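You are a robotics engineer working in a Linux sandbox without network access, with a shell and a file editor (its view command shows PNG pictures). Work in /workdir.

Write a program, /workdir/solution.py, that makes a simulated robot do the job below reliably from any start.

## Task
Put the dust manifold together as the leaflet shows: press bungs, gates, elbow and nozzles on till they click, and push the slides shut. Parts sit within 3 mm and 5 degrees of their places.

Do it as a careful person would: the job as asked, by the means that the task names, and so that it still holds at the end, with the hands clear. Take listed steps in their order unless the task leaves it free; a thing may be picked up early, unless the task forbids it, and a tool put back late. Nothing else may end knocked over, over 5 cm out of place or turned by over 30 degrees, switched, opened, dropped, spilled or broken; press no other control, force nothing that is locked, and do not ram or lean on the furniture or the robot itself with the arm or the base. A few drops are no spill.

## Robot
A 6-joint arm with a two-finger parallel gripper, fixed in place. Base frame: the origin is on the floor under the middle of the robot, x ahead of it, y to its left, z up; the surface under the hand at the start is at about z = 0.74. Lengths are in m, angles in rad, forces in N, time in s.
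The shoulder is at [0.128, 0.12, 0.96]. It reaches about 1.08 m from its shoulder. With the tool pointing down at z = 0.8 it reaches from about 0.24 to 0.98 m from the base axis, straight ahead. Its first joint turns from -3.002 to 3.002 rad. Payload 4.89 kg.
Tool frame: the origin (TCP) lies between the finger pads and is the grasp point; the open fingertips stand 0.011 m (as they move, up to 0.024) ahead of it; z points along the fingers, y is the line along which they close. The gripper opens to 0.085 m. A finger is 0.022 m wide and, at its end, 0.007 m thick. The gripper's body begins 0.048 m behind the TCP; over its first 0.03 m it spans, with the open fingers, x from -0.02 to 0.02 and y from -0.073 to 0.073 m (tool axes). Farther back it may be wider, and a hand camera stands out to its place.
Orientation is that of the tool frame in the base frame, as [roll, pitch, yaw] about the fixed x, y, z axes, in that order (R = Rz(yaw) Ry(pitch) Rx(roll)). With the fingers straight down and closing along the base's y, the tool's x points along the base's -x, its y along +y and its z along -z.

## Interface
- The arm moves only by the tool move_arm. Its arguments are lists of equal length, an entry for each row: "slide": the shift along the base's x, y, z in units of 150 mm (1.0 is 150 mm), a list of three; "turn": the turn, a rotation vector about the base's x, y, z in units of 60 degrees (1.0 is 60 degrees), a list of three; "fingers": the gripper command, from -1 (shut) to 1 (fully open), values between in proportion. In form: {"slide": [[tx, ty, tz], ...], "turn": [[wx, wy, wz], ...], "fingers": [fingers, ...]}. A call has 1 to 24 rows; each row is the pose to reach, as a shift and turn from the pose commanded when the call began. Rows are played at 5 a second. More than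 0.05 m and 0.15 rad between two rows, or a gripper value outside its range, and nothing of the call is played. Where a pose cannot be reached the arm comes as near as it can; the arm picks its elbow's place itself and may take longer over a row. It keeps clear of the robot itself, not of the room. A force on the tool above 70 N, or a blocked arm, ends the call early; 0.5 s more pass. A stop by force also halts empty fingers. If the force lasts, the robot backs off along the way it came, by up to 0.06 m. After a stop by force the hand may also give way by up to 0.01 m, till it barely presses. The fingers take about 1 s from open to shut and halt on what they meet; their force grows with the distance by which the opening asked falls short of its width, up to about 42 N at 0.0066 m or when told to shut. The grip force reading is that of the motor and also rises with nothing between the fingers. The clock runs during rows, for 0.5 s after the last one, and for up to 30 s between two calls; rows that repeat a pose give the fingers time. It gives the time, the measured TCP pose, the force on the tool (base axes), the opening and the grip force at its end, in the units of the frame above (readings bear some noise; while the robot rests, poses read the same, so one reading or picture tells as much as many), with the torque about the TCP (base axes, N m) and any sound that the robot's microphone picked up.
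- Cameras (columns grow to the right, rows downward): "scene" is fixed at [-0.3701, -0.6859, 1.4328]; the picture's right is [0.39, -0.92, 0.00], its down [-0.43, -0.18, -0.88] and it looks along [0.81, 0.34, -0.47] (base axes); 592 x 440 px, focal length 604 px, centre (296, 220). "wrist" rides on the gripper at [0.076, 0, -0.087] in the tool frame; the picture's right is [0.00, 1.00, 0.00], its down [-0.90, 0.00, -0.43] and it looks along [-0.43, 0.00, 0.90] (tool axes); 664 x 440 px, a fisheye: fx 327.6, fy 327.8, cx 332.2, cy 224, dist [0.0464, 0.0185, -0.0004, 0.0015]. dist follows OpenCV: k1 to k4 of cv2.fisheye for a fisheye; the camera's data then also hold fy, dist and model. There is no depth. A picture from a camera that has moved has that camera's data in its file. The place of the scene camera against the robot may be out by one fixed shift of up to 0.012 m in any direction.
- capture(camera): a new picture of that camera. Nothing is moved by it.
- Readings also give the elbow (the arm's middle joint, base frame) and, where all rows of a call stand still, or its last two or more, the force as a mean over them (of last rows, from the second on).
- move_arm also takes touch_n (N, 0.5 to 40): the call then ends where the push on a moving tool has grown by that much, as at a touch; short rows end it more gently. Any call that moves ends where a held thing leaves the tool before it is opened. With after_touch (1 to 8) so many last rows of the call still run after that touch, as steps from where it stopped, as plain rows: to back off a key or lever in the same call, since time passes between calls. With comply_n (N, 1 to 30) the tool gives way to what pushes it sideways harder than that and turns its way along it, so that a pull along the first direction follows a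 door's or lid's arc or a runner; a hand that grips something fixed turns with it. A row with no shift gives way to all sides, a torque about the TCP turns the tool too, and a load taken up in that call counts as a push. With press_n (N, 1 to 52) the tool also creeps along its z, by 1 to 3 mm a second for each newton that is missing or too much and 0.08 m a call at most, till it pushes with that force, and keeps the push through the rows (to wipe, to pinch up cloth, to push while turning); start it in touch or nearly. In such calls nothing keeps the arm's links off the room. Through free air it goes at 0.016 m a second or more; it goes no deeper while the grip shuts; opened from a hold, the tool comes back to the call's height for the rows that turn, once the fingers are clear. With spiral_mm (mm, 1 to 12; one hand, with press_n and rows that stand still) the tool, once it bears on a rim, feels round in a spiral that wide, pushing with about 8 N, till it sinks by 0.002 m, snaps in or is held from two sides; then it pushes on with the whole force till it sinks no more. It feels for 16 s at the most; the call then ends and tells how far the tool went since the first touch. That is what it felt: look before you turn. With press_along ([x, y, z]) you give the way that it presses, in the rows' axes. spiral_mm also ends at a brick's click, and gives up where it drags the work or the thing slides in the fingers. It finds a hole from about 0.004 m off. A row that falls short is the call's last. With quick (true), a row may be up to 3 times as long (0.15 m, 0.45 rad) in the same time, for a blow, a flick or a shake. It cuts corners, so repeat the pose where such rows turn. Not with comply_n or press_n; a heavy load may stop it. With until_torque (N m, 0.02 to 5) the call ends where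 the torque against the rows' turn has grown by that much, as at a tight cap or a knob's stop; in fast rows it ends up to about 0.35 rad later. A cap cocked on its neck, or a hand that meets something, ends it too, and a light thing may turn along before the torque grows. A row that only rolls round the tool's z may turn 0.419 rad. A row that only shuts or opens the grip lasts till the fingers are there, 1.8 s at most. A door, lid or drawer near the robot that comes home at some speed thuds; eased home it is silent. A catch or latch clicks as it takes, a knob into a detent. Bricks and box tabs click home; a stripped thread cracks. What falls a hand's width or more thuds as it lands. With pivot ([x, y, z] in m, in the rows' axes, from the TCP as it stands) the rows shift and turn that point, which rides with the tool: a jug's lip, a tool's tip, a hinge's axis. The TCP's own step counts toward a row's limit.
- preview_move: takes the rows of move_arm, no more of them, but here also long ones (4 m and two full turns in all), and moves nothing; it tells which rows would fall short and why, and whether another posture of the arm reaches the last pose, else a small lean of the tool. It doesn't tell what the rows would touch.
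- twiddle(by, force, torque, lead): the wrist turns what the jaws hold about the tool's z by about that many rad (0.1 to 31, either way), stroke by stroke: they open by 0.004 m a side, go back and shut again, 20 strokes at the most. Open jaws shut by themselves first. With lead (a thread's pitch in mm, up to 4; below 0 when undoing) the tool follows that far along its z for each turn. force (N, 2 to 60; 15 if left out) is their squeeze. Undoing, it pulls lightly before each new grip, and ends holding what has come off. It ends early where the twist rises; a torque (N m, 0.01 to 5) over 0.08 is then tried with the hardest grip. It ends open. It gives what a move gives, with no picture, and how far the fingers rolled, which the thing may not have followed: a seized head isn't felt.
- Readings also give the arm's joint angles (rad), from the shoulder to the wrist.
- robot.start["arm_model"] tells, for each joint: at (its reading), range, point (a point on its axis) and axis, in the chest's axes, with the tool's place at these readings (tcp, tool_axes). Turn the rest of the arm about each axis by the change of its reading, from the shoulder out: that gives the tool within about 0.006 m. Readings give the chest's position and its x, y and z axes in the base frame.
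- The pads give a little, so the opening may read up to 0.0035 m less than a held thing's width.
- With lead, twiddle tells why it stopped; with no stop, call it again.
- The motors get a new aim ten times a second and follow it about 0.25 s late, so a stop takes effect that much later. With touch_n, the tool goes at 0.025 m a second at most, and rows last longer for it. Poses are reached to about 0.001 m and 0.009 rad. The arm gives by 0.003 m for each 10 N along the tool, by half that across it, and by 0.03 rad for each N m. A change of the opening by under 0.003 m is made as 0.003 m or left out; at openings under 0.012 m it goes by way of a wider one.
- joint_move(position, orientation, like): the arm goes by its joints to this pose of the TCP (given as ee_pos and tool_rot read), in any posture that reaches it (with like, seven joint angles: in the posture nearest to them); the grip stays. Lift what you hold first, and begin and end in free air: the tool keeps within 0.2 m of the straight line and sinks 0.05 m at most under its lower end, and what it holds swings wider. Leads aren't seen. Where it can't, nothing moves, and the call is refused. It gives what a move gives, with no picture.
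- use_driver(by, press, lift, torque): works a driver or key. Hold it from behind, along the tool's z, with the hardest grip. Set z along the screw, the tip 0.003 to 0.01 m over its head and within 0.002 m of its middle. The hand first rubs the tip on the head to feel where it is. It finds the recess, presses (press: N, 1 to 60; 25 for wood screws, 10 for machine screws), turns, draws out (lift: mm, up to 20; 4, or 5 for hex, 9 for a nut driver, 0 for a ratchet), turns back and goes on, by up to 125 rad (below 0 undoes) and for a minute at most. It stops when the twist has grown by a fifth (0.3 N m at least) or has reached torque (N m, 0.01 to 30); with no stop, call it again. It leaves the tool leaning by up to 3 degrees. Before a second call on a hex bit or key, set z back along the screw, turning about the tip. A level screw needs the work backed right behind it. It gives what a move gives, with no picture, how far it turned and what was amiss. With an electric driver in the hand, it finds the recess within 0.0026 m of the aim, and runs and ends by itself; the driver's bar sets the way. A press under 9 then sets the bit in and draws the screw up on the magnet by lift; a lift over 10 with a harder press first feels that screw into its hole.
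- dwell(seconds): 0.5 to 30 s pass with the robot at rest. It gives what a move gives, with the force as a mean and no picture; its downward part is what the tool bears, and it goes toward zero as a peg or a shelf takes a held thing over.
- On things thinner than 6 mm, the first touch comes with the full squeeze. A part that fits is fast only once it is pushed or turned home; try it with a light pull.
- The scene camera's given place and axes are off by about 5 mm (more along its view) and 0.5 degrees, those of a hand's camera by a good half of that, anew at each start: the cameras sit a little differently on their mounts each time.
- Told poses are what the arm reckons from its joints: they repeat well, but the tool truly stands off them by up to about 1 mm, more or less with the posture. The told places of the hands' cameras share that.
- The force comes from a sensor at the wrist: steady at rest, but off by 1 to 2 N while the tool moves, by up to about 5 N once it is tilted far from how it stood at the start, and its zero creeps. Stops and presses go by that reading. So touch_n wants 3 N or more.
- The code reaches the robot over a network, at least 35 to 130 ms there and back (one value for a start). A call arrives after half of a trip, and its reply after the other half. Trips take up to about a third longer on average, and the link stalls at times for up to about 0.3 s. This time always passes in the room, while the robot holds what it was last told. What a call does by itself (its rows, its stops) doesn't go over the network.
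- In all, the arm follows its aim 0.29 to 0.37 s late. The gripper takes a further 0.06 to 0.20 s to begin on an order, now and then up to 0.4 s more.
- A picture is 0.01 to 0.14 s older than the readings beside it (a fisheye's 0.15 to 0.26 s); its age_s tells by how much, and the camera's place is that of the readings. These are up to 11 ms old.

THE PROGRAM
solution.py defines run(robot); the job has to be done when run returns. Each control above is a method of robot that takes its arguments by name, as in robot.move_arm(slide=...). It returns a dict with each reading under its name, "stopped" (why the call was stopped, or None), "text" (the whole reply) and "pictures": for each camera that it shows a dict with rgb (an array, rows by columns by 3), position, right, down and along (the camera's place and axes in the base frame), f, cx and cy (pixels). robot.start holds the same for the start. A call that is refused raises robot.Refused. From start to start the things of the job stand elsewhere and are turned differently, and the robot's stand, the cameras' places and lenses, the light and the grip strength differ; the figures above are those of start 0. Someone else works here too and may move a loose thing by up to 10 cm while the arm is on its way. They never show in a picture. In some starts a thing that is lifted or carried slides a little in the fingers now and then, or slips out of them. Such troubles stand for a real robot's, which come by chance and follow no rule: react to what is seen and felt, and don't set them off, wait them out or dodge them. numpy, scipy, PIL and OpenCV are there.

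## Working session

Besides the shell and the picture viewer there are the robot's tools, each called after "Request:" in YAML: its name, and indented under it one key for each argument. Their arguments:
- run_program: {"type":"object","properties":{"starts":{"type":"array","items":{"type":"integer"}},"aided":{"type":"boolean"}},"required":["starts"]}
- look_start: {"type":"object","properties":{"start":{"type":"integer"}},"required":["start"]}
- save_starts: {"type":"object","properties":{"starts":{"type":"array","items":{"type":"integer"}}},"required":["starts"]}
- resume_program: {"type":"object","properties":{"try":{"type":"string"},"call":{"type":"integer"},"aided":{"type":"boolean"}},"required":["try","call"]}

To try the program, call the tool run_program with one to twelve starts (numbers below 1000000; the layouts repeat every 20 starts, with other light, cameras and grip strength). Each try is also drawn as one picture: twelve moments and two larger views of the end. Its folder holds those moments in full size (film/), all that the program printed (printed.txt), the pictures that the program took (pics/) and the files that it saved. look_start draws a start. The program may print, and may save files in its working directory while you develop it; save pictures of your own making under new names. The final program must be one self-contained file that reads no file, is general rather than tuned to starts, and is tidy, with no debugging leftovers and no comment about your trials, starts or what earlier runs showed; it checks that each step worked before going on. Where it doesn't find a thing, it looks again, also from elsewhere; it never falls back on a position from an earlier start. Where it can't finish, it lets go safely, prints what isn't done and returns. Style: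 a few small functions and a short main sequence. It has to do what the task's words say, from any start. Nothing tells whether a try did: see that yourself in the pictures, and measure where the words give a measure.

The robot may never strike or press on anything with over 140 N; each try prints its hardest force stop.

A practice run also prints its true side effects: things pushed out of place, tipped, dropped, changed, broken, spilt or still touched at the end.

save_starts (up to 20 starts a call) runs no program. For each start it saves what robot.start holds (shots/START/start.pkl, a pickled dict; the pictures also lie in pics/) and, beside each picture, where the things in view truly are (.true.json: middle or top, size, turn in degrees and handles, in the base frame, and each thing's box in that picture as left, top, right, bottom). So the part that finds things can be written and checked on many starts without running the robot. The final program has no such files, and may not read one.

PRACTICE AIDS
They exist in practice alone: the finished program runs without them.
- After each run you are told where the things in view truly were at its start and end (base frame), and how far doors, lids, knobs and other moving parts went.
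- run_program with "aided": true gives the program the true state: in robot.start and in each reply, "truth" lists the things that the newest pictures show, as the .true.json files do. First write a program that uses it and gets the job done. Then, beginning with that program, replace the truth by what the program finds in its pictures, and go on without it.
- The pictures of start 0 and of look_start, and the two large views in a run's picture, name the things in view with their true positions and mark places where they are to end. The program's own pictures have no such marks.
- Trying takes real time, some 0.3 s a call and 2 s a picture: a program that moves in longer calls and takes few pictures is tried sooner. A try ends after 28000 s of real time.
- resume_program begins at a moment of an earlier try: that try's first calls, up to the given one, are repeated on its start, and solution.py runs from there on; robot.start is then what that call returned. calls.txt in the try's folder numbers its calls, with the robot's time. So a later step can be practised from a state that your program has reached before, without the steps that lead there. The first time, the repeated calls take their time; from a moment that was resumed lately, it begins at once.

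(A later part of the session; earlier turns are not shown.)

```bash
cd /workdir && cat vision.py
```

```text
"""Assembles the dust manifold: bungs, rings, gates, elbow, slides and nozzles.

Lengths are in mm and poses are 4x4 matrices in the base frame.  A part's frame has its
origin under its middle, z up, x along the row of spigots and y away from the labels.
"""
from dataclasses import dataclass, field, replace
from operator import itemgetter

import cv2
import numpy as np
from scipy.spatial.transform import Rotation


# ------------------------------------------------------------------ poses

def shift(x=0.0, y=0.0, z=0.0):
    pose = np.eye(4)
    pose[:3, 3] = x, y, z
    return pose


def twist(step):
    """The pose for a shift step[:3] and a rotation vector step[3:]."""
    pose = shift(*step[:3])
    pose[:3, :3] = Rotation.from_rotvec(step[3:]).as_matrix()
    return pose


def untwist(pose):
    return np.r_[pose[:3, 3], Rotation.from_matrix(pose[:3, :3]).as_rotvec()]


def spin(degrees):
    return twist([0, 0, 0, 0, 0, np.radians(degrees)])


def lean(degrees):
    return twist([0, 0, 0, np.radians(degrees), 0, 0])


def gap(pose, other):
    return np.linalg.norm((pose - other)[:3, 3])


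def at_height(pose, z):
    return shift(z=z - pose[2, 3]) @ pose


def heading(pose):
    return np.degrees(np.arctan2(pose[1, 0], pose[0, 0]))


def apply(pose, points):
    return np.asarray(points) @ pose[:3, :3].T + pose[:3, 3]


def unit(vectors):
    return vectors / np.maximum(np.linalg.norm(vectors, axis=-1, keepdims=True), 1e-9)


inv, first = np.linalg.inv, itemgetter(0)


# ------------------------------------------------------------------ shapes

def circle(radius, x=0.0, y=0.0, z=0.0):
    angle = np.linspace(0, 2 * np.pi, 48, endpoint=False)
    return np.c_[x + radius * np.cos(angle), y + radius * np.sin(angle), np.full(48, z)]


def lathe(*profile):
    return np.vstack([circle(radius, z=z) for radius, z in profile])


def block(xs, ys, zs):
    return np.array([(x, y, z) for x in xs for y in ys for z in zs], float)


def bend(degrees, radius, ahead=0.0):
    """A section of the elbow's pipe, so far round its bend."""
    turn = shift(24, 0, 26) @ twist([0, 0, 0, 0, np.radians(degrees), 0]) @ shift(-24, 0, ahead)
    return apply(turn, circle(radius))


@dataclass(eq=False)
class Shape:
    name: str
    colour: str
    solids: list                                # convex pieces that make up its outline
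    bores: list = field(default_factory=list)   # rims that are darker inside than outside
    period: float = 0                           # degrees after which it repeats; 0 if round
    grip: np.ndarray = None                     # the fingertips' place; they close along its x
    width: float = 0                            # the opening at which they hold it
    face: "Shape" = None                        # what shows of it once fitted, if not all

    @property
    def middle(self):
        points = np.vstack(self.solids + self.bores)
        return (points.min(0) + points.max(0)) / 2

    @property
    def height(self):
        return np.vstack(self.solids)[:, 2].max()


def nozzle_shape(colour, radius, bore):
    solids = [lathe((19.5, 0), (19.5, 13)), lathe((24.8, 13), (24.8, 22.7)),
              lathe((radius + 0.6, 23), (radius + 0.2, 53), (radius - 0.8, 58.7))]
    return Shape(f"{colour} nozzle", colour, solids, grip=shift(z=26), width=2 * radius + 1,
                 face=Shape("mouth", colour, [], [circle(bore, z=58.7)]))


def gate_shape(colour):
    return Shape(f"{colour} gate", colour, [block((-27.75, 27.75), (-27.75, 27.75), (0.2, 39.7))],
                 [circle(20.4, z=39.8)], 90, shift(z=22), 56)


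TABLE = 740
SPIGOT_XS = (-126, -42, 42, 126)
HOLES = ((-84, 57), (0, 57))
BOARD_HEIGHT, MANIFOLD_HEIGHT, SPIGOT_HEIGHT = 19, 50, 22

SPIGOT = Shape("spigot", "black", [], [circle(17.3, z=SPIGOT_HEIGHT)])
HOLE = Shape("hole", "black", [], [circle(14.45)])
MANIFOLD = Shape("manifold", "black", [], [SPIGOT.bores[0] + (x, 0, 0) for x in SPIGOT_XS]
                 + [HOLE.bores[0] + (x, y, 0) for x, y in HOLES], 360)
BUNG = Shape("bung", "orange",
             [lathe((13.8, 0), (13.8, 12)), lathe((18.8, 12), (18.8, 24.3), (17.3, 25.9))],
             grip=shift(z=15), width=38)
RING = Shape("ring", "black", [lathe((26.8, 0.4), (26.8, 7.6))], grip=shift(22, 0, 5), width=8.6)
GATES = [gate_shape(colour) for colour in ("red", "blue", "yellow")]
NOZZLES = [nozzle_shape("red", 15.5, 13.4), nozzle_shape("blue", 12.3, 9.8),
           nozzle_shape("yellow", 18.0, 15.4)]
HANDLE = Shape("handle", "pale", [block((-21.7, 21.7), (-13.7, -0.3), [17.7])], period=360)
SLIDE = Shape("slide", "pale", HANDLE.solids + [block((-21.75, 21.75), (0, 60.8), [4.6])],
              period=360, grip=shift(0, -13, 3), width=44, face=HANDLE)
ELBOW = Shape("elbow", "grey",
              [lathe((24.3, 0), (24.3, 25.6)), np.vstack([bend(90, 24.3, 0.7), bend(90, 24.3, 15.7)])]
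              + [np.vstack([bend(a, 22), bend(a + 15, 22)]) for a in range(0, 90, 15)],
              period=360, grip=shift(z=28) @ spin(90), width=44)
PARTS = [BUNG, RING, SLIDE, ELBOW, *GATES, *NOZZLES]


def outline(shape, eye, spacing=2.5):
    """Points and tangents, in the shape's frame, along its outline as seen from eye."""
    if not shape.solids:
        return np.zeros((0, 3)), np.zeros((0, 3))
    along = unit(shape.middle - eye)
    right = unit(np.cross(along, [0.8, 0.6, 0.01]))
    across = np.array([right, np.cross(along, right)]).T * np.linalg.norm(shape.middle - eye)

    def flat(points):
        return (points - eye) @ across / ((points - eye) @ along)[:, None]

    hulls = [solid[cv2.convexHull(np.float32(flat(solid)), returnPoints=False)[:, 0]]
             for solid in shape.solids]
    corners = [flat(hull) for hull in hulls]
    sides = [np.roll(corner, -1, 0) - corner for corner in corners]
    points, tangents = [], []
    for i, hull in enumerate(hulls):
        way = np.r_[0, np.linalg.norm(sides[i], axis=1).cumsum()]
        place = np.interp(np.arange(spacing / 2, way[-1], spacing), way, np.arange(len(way)))
        edge = (np.roll(hull, -1, 0) - hull)[place.astype(int)]
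        spot = hull[place.astype(int)] + edge * (place % 1)[:, None]
        seen, free = flat(spot), np.ones(len(spot), bool)
        for j in set(range(len(hulls))) - {i}:
            normal = unit(sides[j][:, ::-1] * [1, -1])
            outside = (seen @ normal.T - (corners[j] * normal).sum(1)).max(1)
            free &= outside > (0.2 if j < i else -0.2)
        points.append(spot[free])
        tangents.append(unit(edge[free]))
    return np.vstack(points), np.vstack(tangents)


def top_rims(shape):
    """Points round the top of each of the shape's pieces."""
    above = shape.middle + (0, 0, 1000)
    return np.vstack([outline(replace(shape, solids=[solid]), above)[0] * (1, 1, 0)
                      + (0, 0, solid[:, 2].max()) for solid in shape.solids])


# ------------------------------------------------------------------ pictures

def fingertip(opening):
    """How far the fingertips stand ahead of the TCP."""
    return np.sqrt(57.15 ** 2 - (opening / 2 - 4.9) ** 2) - 32.4


def sample(image, pixels):
    pixels = np.float32(pixels)
    flat = pixels.reshape(len(pixels), -1, 2)
    values = cv2.remap(image, flat[..., 0], flat[..., 1], cv2.INTER_LINEAR,
                       borderMode=cv2.BORDER_REPLICATE)
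    return values.reshape(pixels.shape[:-1] + image.shape[2:])


# Each colour's log(red / green) and log(blue / green), less those of the kit's wood.
TINTS = {"red": (0.62, 0.1), "blue": (-0.42, 0.58), "yellow": (0.15, -0.55), "orange": (0.4, -0.22),
         "grey": (-0.16, 0.3)}


class View:
    """A picture with its camera's model, and the tool's pose when it was taken."""

    def __init__(self, picture, tool=None, opening=None, mount=np.eye(4), wood=None):
        self.rgb = cv2.GaussianBlur(np.float32(picture["rgb"]), (0, 0), 0.6)
        self.brightness = np.log(self.rgb.mean(2) + 8)
        smooth = np.log(cv2.GaussianBlur(self.rgb, (0, 0), 0.7) + 6)
        self.chroma = smooth[..., [0, 2]] - smooth[..., [1]]
        self.told = shift(*np.multiply(picture["position"], 1000))
        axes = np.array([picture["right"], picture["down"], picture["along"]]).T
        self.told[:3, :3] = Rotation.from_matrix(axes).as_matrix()
        self.camera = self.told @ mount
        self.focal = np.array([picture["f"], picture.get("fy", picture["f"])])
        self.centre = np.array([picture["cx"], picture["cy"]])
        self.fisheye = picture.get("dist") if picture.get("model") == "fisheye" else None
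        self.tool, self.wood, self.maps = tool, wood, {}
        self.clear = np.zeros(self.brightness.shape, np.float32)
        self.clear[4:-4, 4:-4] = 1
        if tool is not None:
            self.mask_gripper(opening)

    def mask_gripper(self, opening):
        half, tip = opening / 2, fingertip(opening)
        for side in (np.array([1, 1, 1]), np.array([1, -1, 1])):
            for piece in (block((-12, 12), (half - 0.7, half + 9), (tip - 40, tip + 1)),
                          block((-10, 10), (half + 7, half + 18), (tip - 40, tip - 7)),
                          block((-20, 20), (half - 0.7, half + 22), (tip - 50, tip - 37)),
                          block((-20, 20), (half + 15, half + 42), (-55, tip - 36)),
                          block((-22, 22), (0, half + 22), (-65, -48))):
                self.mask(apply(self.tool, piece * side))
        self.clear = cv2.erode(self.clear, np.ones((3, 3)))

    def mask(self, points):
        """Leaves what a convex body covers out of all fitting."""
        cv2.fillConvexPoly(self.clear, cv2.convexHull(np.int32(self.project(points).round())), 0)

    def distort(self, angle):
        return angle * (1 + sum(k * angle ** (2 * i + 2) for i, k in enumerate(self.fisheye)))

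    def project(self, points):
        local = apply(inv(self.camera), points)
        if self.fisheye is None:
            return self.centre + self.focal * local[..., :2] / np.maximum(local[..., 2:], 1e-3)
        angle = np.arctan2(np.linalg.norm(local[..., :2], axis=-1), local[..., 2])
        return self.centre + self.focal * unit(local[..., :2]) * self.distort(angle)[..., None]

    def scale(self, point):
        """Pixels per mm at a point."""
        return self.focal[0] / np.linalg.norm(point - self.camera[:3, 3])

    def on_level(self, pixel, z):
        """The point at height z that the wrist camera sees at a pixel."""
        offset = (pixel - self.centre) / self.focal
        angles = np.linspace(0, 1.5, 600)
        angle = np.interp(np.linalg.norm(offset), self.distort(angles), angles)
        ray = self.camera[:3, :3] @ np.r_[unit(offset) * np.sin(angle), np.cos(angle)]
        return self.camera[:3, 3] + ray * (z - self.camera[2, 3]) / min(ray[2], -0.05)

    def trace(self, pose, points, tangents):
        """Pixels and outward normals of a shape's edge points."""
        pixels = self.project(apply(pose, points))
        along = unit(self.project(apply(pose, points + 0.1 * tangents)) - pixels)
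        return pixels, along[:, ::-1] * [1, -1]

    def likeness(self, colour):
        """For each pixel, from 0 to 1, how well it goes with a part of that colour."""
        if colour not in self.maps:
            if colour == "black":
                around = cv2.morphologyEx(self.brightness, cv2.MORPH_CLOSE, np.ones((75, 75)))
                like = (around - self.brightness - 0.4) / 0.4
            elif colour == "pale":
                own = cv2.GaussianBlur(self.chroma, (0, 0), 0.8) - self.wood
                like = np.minimum(0.01 - own[..., 0], 0.2 - own[..., 1]) / 0.05
            else:
                tint = np.array(TINTS[colour])
                own = self.chroma - self.wood
                share = own @ tint / (tint @ tint)
                stray = np.abs(own @ (tint[::-1] * [1, -1])) / (tint @ tint)
                like = (np.minimum(share, 1.4) - 1.7 * stray - 0.15) / 0.35
            self.maps[colour] = np.float32(np.clip(like, 0, 1))
        return self.maps[colour]


# ------------------------------------------------------------------ fitting shapes to pictures

def edge_offsets(view, pixels, normals, reach, colour):
    """How far along each normal the edge lies; nan where there is none.

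    The edge leads out of the colour, or from dark to bright if no colour is given."""
    steps = np.arange(-reach - 2.5, reach + 2.51, 0.25)
    line = pixels[:, None] + steps[:, None] * normals[:, None]
    rgb = sum(sample(view.rgb, line + k * normals[:, None, ::-1] * [1, -1]) for k in (-1, 0, 1)) / 3
    slope = np.linalg.norm(rgb[:, 11:-7] - rgb[:, 7:-11], axis=2)
    before, peak, after = slope[:, :-2], slope[:, 1:-1], slope[:, 2:]
    inside = sample(view.likeness(colour) if colour else -2 * view.brightness, line)
    agrees = np.clip(inside[:, 2:-18] - inside[:, 18:-2], -1, 1)
    steps = steps[10:-10]
    score = np.sqrt(peak) * (agrees + 0.1) * np.exp(-0.5 * (steps / reach) ** 2)
    score *= (peak >= before) & (peak > after) & (peak > 2.5)
    rows, best = np.arange(len(pixels)), score.argmax(1)
    before, peak, after = before[rows, best], peak[rows, best], after[rows, best]
    offsets = steps[best] + 0.125 * (before - after) / np.minimum(before - 2 * peak + after, -1e-6)
    return np.where(score[rows, best] > 0, offsets, np.nan)


def match(shape, pose, view, reach):
    """A function that gives the misses, in pixels, between a posed shape and the edges found.

    Also gives how many of the shape's edge points are in view."""
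    groups = [(*outline(shape, apply(inv(pose), view.camera[:3, 3])), shape.colour)]
    groups += [(rim, unit(np.roll(rim, 1, 0) - np.roll(rim, -1, 0)), None) for rim in shape.bores]
    rows, in_view = [np.zeros((0, 7))], 0
    for points, tangents, colour in groups:
        if not len(points):
            continue
        pixels, normals = view.trace(pose, points, tangents)
        offsets = edge_offsets(view, pixels, normals, reach, colour)
        clear = sample(view.clear, pixels) > 0.99
        found = np.c_[points, pixels + offsets[:, None] * normals, normals]
        rows.append(found[clear & np.isfinite(offsets)])
        in_view += clear.sum()
    points, edges, normals = np.split(np.vstack(rows), [3, 5], axis=1)
    return lambda at: ((view.project(apply(at, points)) - edges) * normals).sum(1), in_view


def solve(misses, spread, start, scale):
    """Robust least squares; each unknown is expected within its spread of zero."""
    free = np.flatnonzero(spread)
    spread, x = np.asarray(spread, float), start.copy()
    for _ in range(4):
        miss = misses(x)
        slopes = np.array([(misses(x + 1e-3 * spread * (np.arange(len(x)) == i)) - miss) / 1e-3
                           for i in free])
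        weighted = slopes / (1 + (miss / scale) ** 2)
        strain = x[free] / spread[free]
        pull = 1 / (1 + (strain / 2) ** 2)
        x[free] -= spread[free] * np.linalg.solve(weighted @ slopes.T + np.diag(pull),
                                                  weighted @ miss + pull * strain)
    return x


def fit(shape, pose, view, spread, reaches=(5, 3, 2, 1.5)):
    """Moves a shape onto its edges.  Gives the pose and the share of edge points that fit."""
    spread = np.array(spread, float) * [1, 1, 1, 1, 1, shape.period > 0]
    there, back, step = pose @ shift(*shape.middle), shift(*-shape.middle), np.zeros(6)
    for reach in reaches:
        misses, in_view = match(shape, there @ twist(step) @ back, view, reach)
        step = solve(lambda x: misses(there @ twist(x) @ back), spread, step, reach / 3)
    pose = there @ twist(step) @ back
    return pose, (np.abs(misses(pose)) < 1).sum() / max(in_view, 40)


STANDING = (10, 10, 0, 0, 0, 0.2)       # the spreads for a thing on a known level
WIDE_SEARCH = (9, 6, 4, 3, 2, 1.5)      # the reaches for one whose place is less sure


def contrast(shape, pose, view, shifts):
    """How well the shape's outline parts its colour from the rest, for each shift in pixels."""
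    pixels, normals = view.trace(pose, *outline(shape, apply(inv(pose), view.camera[:3, 3]), 5))
    like, line = view.likeness(shape.colour), pixels + shifts[:, None]
    clear = sample(view.clear, line)
    step = sample(like, line - 3 * normals) - sample(like, line + 3 * normals)
    return (step * clear).sum(1) / np.maximum(clear.sum(1), 0.8 * len(pixels))


def line_up(shape, poses, view, reach):
    """The best of some rough poses, moved sideways by up to reach mm to cover its colour."""
    middle = apply(poses[0], shape.middle)
    reach = round(reach * view.scale(middle) / 2) * 2
    shifts = np.mgrid[-reach:reach + 1:2, -reach:reach + 1:2].reshape(2, -1).T
    scores = np.array([contrast(shape, pose, view, shifts) for pose in poses])
    best, where = np.unravel_index(scores.argmax(), scores.shape)
    moved = view.on_level(view.project(middle) + shifts[where], middle[2])
    return shift(*moved - middle) @ poses[best]


def locate(shape, pose, view, spread):
    """Fits a part; gives its pose and a score up to 1 for how well outline and colour agree."""
    pose, share = fit(shape, pose, view, spread)
    return pose, share * contrast(shape, pose, view, np.zeros((1, 2)))[0]


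def spots(shape, view):
    """The pixels round which the shape's colour gathers; for a ring, those that it encloses."""
    size = view.focal[0] * 22 / (view.camera[2, 3] - TABLE - 40)
    like = view.likeness(shape.colour)
    if shape is RING:
        patches = [cv2.connectedComponentsWithStats(np.uint8(like < limit), connectivity=4)
                   for limit in (0.15, 0.4, 0.9)]
        return [middle for _, _, stats, middles in patches
                for area, middle in zip(stats[:, 4], middles) if 0.2 < area / size ** 2 < 4]
    blur = cv2.GaussianBlur(like * view.clear, (0, 0), size)
    rows, columns = np.nonzero((blur == cv2.dilate(blur, np.ones((15, 15)))) & (blur > 0.1))
    return np.c_[columns, rows]


def detect(shape, view, level, yaw):
    """Scores and poses of the shape, best first.

    level(point) gives the height of the surface there, or None where no part can stand."""
    found, back = [], shift(*-shape.middle)
    for pixel in spots(shape, view):
        z = level(view.on_level(pixel, TABLE + BOARD_HEIGHT + shape.middle[2]))
        if z is None:
            continue
        place = shift(*view.on_level(pixel, z + shape.middle[2]))
        turns = np.arange(-shape.period / 2, shape.period / 2, 9) if shape.period else [0]
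        pose = line_up(shape, [place @ spin(yaw + turn) @ back for turn in turns], view, 18)
        ways = [pose, pose @ inv(back) @ spin(180) @ back][:1 + (shape.period == 360)]
        found.append(max((locate(shape, way, view, STANDING)[::-1] for way in ways), key=first))
    return sorted(found, key=first, reverse=True)


def detect_leaning_rings(view, heights):
    """Scores and poses of the rings that lie at any lean, their middles near one of some heights."""
    leans = [shift()] + [spin(way) @ lean(tilt) for tilt in (20, 40) for way in range(0, 360, 45)]

    def ring_at(pixel, z):
        poses = [shift(*view.on_level(pixel, z)) @ turn @ shift(*-RING.middle) for turn in leans]
        return locate(RING, line_up(RING, poses, view, 18), view, (10, 10, 10, 0.3, 0.3, 0))[::-1]

    return [max((ring_at(pixel, z) for z in heights), key=first) for pixel in spots(RING, view)]


def dark_spots(view, xs, ys, z, radius):
    """A map of the level z that is high where a dark opening of that radius lies."""
    cell = xs[1] - xs[0]
    pixels = view.project(np.stack(np.broadcast_arrays(xs, ys[:, None], z), -1))
    level = cv2.GaussianBlur(sample(view.brightness, pixels), (0, 0), 1)
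    around = [np.roll(level, np.int32(np.round(step[:2] / cell)), (0, 1))
              for step in circle(1.5 * radius)[::6]]
    inside = cv2.GaussianBlur(level, (0, 0), 0.3 * radius / cell)
    return np.clip(np.sort(around, 0)[1] - inside, 0, 0.7) / 0.7 * sample(view.clear, pixels)


def guess_manifold(view, top):
    """A score up to 1 and a rough pose for the manifold's pattern of spigots and holes."""
    xs, ys = np.arange(-300, 1200, 3.0), np.arange(-1050, 1050, 3.0)
    spigots = dark_spots(view, xs, ys, top + SPIGOT_HEIGHT, 17.3)
    holes = dark_spots(view, xs, ys, top, 14.5)
    pattern = [(spigots, (x, 0, 0)) for x in SPIGOT_XS] + [(holes, (*at, 0)) for at in HOLES]
    best = (-1, None)
    for yaw in range(0, 360, 2):
        score = sum(np.roll(image, -np.int32(np.round(apply(spin(yaw), at)[1::-1] / 3)), (0, 1))
                    for image, at in pattern) / len(pattern)
        row, column = np.unravel_index(score.argmax(), score.shape)
        if score[row, column] > best[0]:
            best = (score[row, column], shift(xs[column], ys[row], top) @ spin(yaw))
    return best


def calibrate(views, manifold):
    """The wrist camera's offset on its mount and the manifold's pose, from turned views.

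    The manifold's height is taken as given."""
    spread, x = [4, 4, 4, 0.01, 0.01, 0.01, 10, 10, 0, 0, 0, 0.1], np.zeros(12)

    def place(step):
        for view in views:
            view.camera = view.told @ twist(step[:6])
        return manifold @ twist(step[6:])

    def all_misses(step):
        pose = place(step)
        return np.concatenate([misses(pose) for misses in matches])

    place(x)
    seen = [fit(MANIFOLD, manifold, view, (10, 10, 5, 0, 0, 0.1), (14, 9, 5, 3, 2))[0]
            for view in views]
    for reach in (3, 2, 1.5):
        matches = [match(MANIFOLD, pose, view, reach)[0] for pose, view in zip(seen, views)]
        x = solve(all_misses, spread, solve(all_misses, spread, x, 3 * reach - 4), 0.6)
        seen = [place(x)] * len(views)
    return twist(x[:6]), place(x), np.mean(np.abs(all_misses(x)) < 1)
```

```bash
cd /workdir && ls; cat sm.sh; cat lg.sh; cat x4.py; cat devlog.py; ls -d */ | tail -30
```

```text
ba.py
ba1.py
ba2.py
ba3.py
base.py
cal0.npy
cam.py
dev.py
devlog.py
fin.sh
final_a.py
findm.py
good_025.py
job.py
job_035.py
lg.sh
mk.sh
mkstate.py
mont.py
motion.py
o0.txt
o1.txt
pics
pk.py
runs
rv.py
shots
sm.sh
solution.py
st1.py
st2.py
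start0
t1.py
t10.py
t11.py
t12.py
t13.py
t14.py
t15.py
t16.py
t17.py
t2.py
t3.py
t4.py
t5.py
t6.py
t7.py
t8.py
t9.py
t_survey.py
v
v026.py
vision.py
x1.py
x2.py
x3.py
x4.py
# sm.sh RUNPREFIX : one-line summaries
cd /workdir; for d in runs/$1_*; do printf "%s" "${d#runs/}"; awk '/=====/{printf " %s:", substr($2,1,2) (($3=="call")?"":substr($3,1,1))} /^bears [-0-9]|^probe/{printf "."} /^wiggled/{printf "w"} /FETCH/{printf "F"} /^DROP/{printf "X"} /^pinch/{printf "R"} /TROUBLE/{printf "T"} /pushed down/{printf "D"} /^pushed [-0-9]/{printf "p%s", $2} /pop/&&!/^   #/{printf "!"} /^check/{if($NF<0.8) printf "(%s)", $NF}' $d/log.txt; echo; done
# lg.sh RUN : compact log
grep -v '^   #' /workdir/runs/$1/log.txt | grep -v '^find' | sed -e 's/ manifold .*//' -e 's/| -\?0.0 -\?0.0 /|/g' -e 's/False//' | tr '\n' ' ' | sed 's/=====/\n/g' | cut -c1-${2:-600}


# practice harness: lets go of parts on the way
DROP = dict(n=None); _play = Arm.play
def _dropping(self, poses, **o):
    if DROP['n'] is not None and self.held is not None and gap(poses[-1], self.aim) > 15 and not o:
        DROP['n'] -= 1
        if DROP['n'] < 0:
            DROP['n'] = None; k = int(RNG.integers(len(poses) // 3, len(poses))) + 1
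            _play(self, poses[:k]); log('DROP at', show(inv(DROP['m']) @ self.part()))
            self.held = None; self.asked = self.opening + 14; _play(self, poses[k - 1:k + 1] + [poses[min(k, len(poses) - 1)]])
            raise Trouble('dropped')
    return _play(self, poses, **o)
Arm.play = _dropping
def run(robot):
    global RNG
    RNG = np.random.default_rng(int(robot.start['pictures']['scene']['rgb'].sum()))
    arm, steps = Arm(robot), leaflet()
    bench = Bench(arm, measure_manifold(arm, find_manifold(arm)))
    for done, step in enumerate(steps[:LAST]):
        save_state(bench, step)
        DROP.update(m=bench.manifold, n=int(RNG.choice(CALLS_)) if WHICH else None)
        if not fit_part(bench, step):
            print('failed at', done); return
    print('all ok')


# DEV-ONLY BELOW
import pickle, os
CALLS = [0]
def show(p):
    u = untwist(p)
    return "[%.1f %.1f %.1f | %.1f %.1f %.1f]" % (*u[:3], *np.degrees(u[3:]))
def log(*a):
    with open('log.txt', 'a') as f: print(*a, file=f)
def trace(arm, poses, options, reply):
    CALLS[0] += 1
    log('   #%d t%.0f n%d' % (CALLS[0], reply['time'], len(poses)), np.round(arm.pose[:3, 3], 1), 'off', np.round((arm.pose - arm.aim)[:3, 3], 1), 'F', np.round(arm.force, 1),
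        'w%.1f/%.0f g%.0f s%.0f' % (arm.opening, arm.asked, reply['gripper_force'], stretch(arm.pose)), options or '', reply.get('heard', ''), (arm.stopped or '')[11:50],
        reply['text'][:120].replace('\n', ' ') if 'spiral_mm' in options or 'short' in reply['text'] else '')
def keep(arm, picture):
    CALLS[0] += 1
    n = len([f for f in os.listdir('.') if f.startswith('k_')]) + 1
    log('   #%d pic %d' % (CALLS[0], n))
    pickle.dump(({k: v for k, v in picture.items() if k != 'rgb'}, arm.pose, arm.opening, arm.mount, arm.wood), open('k_%03d.pkl' % n, 'wb'))
def save_state(bench, step):
    log('=====', step.part.name, 'call', CALLS[0], 'manifold', show(bench.manifold))
    pickle.dump((bench.manifold, bench.arm.mount, bench.arm.wood, bench.skyline), open('state_%d.pkl' % CALLS[0], 'wb'))
def resumed(robot, path):
    arm = Arm(robot)
    m, arm.mount, arm.wood, skyline = pickle.load(open(path, 'rb'))
    bench = Bench(arm, m); bench.skyline = skyline
    return bench
pics/
runs/
shots/
start0/
v/
```

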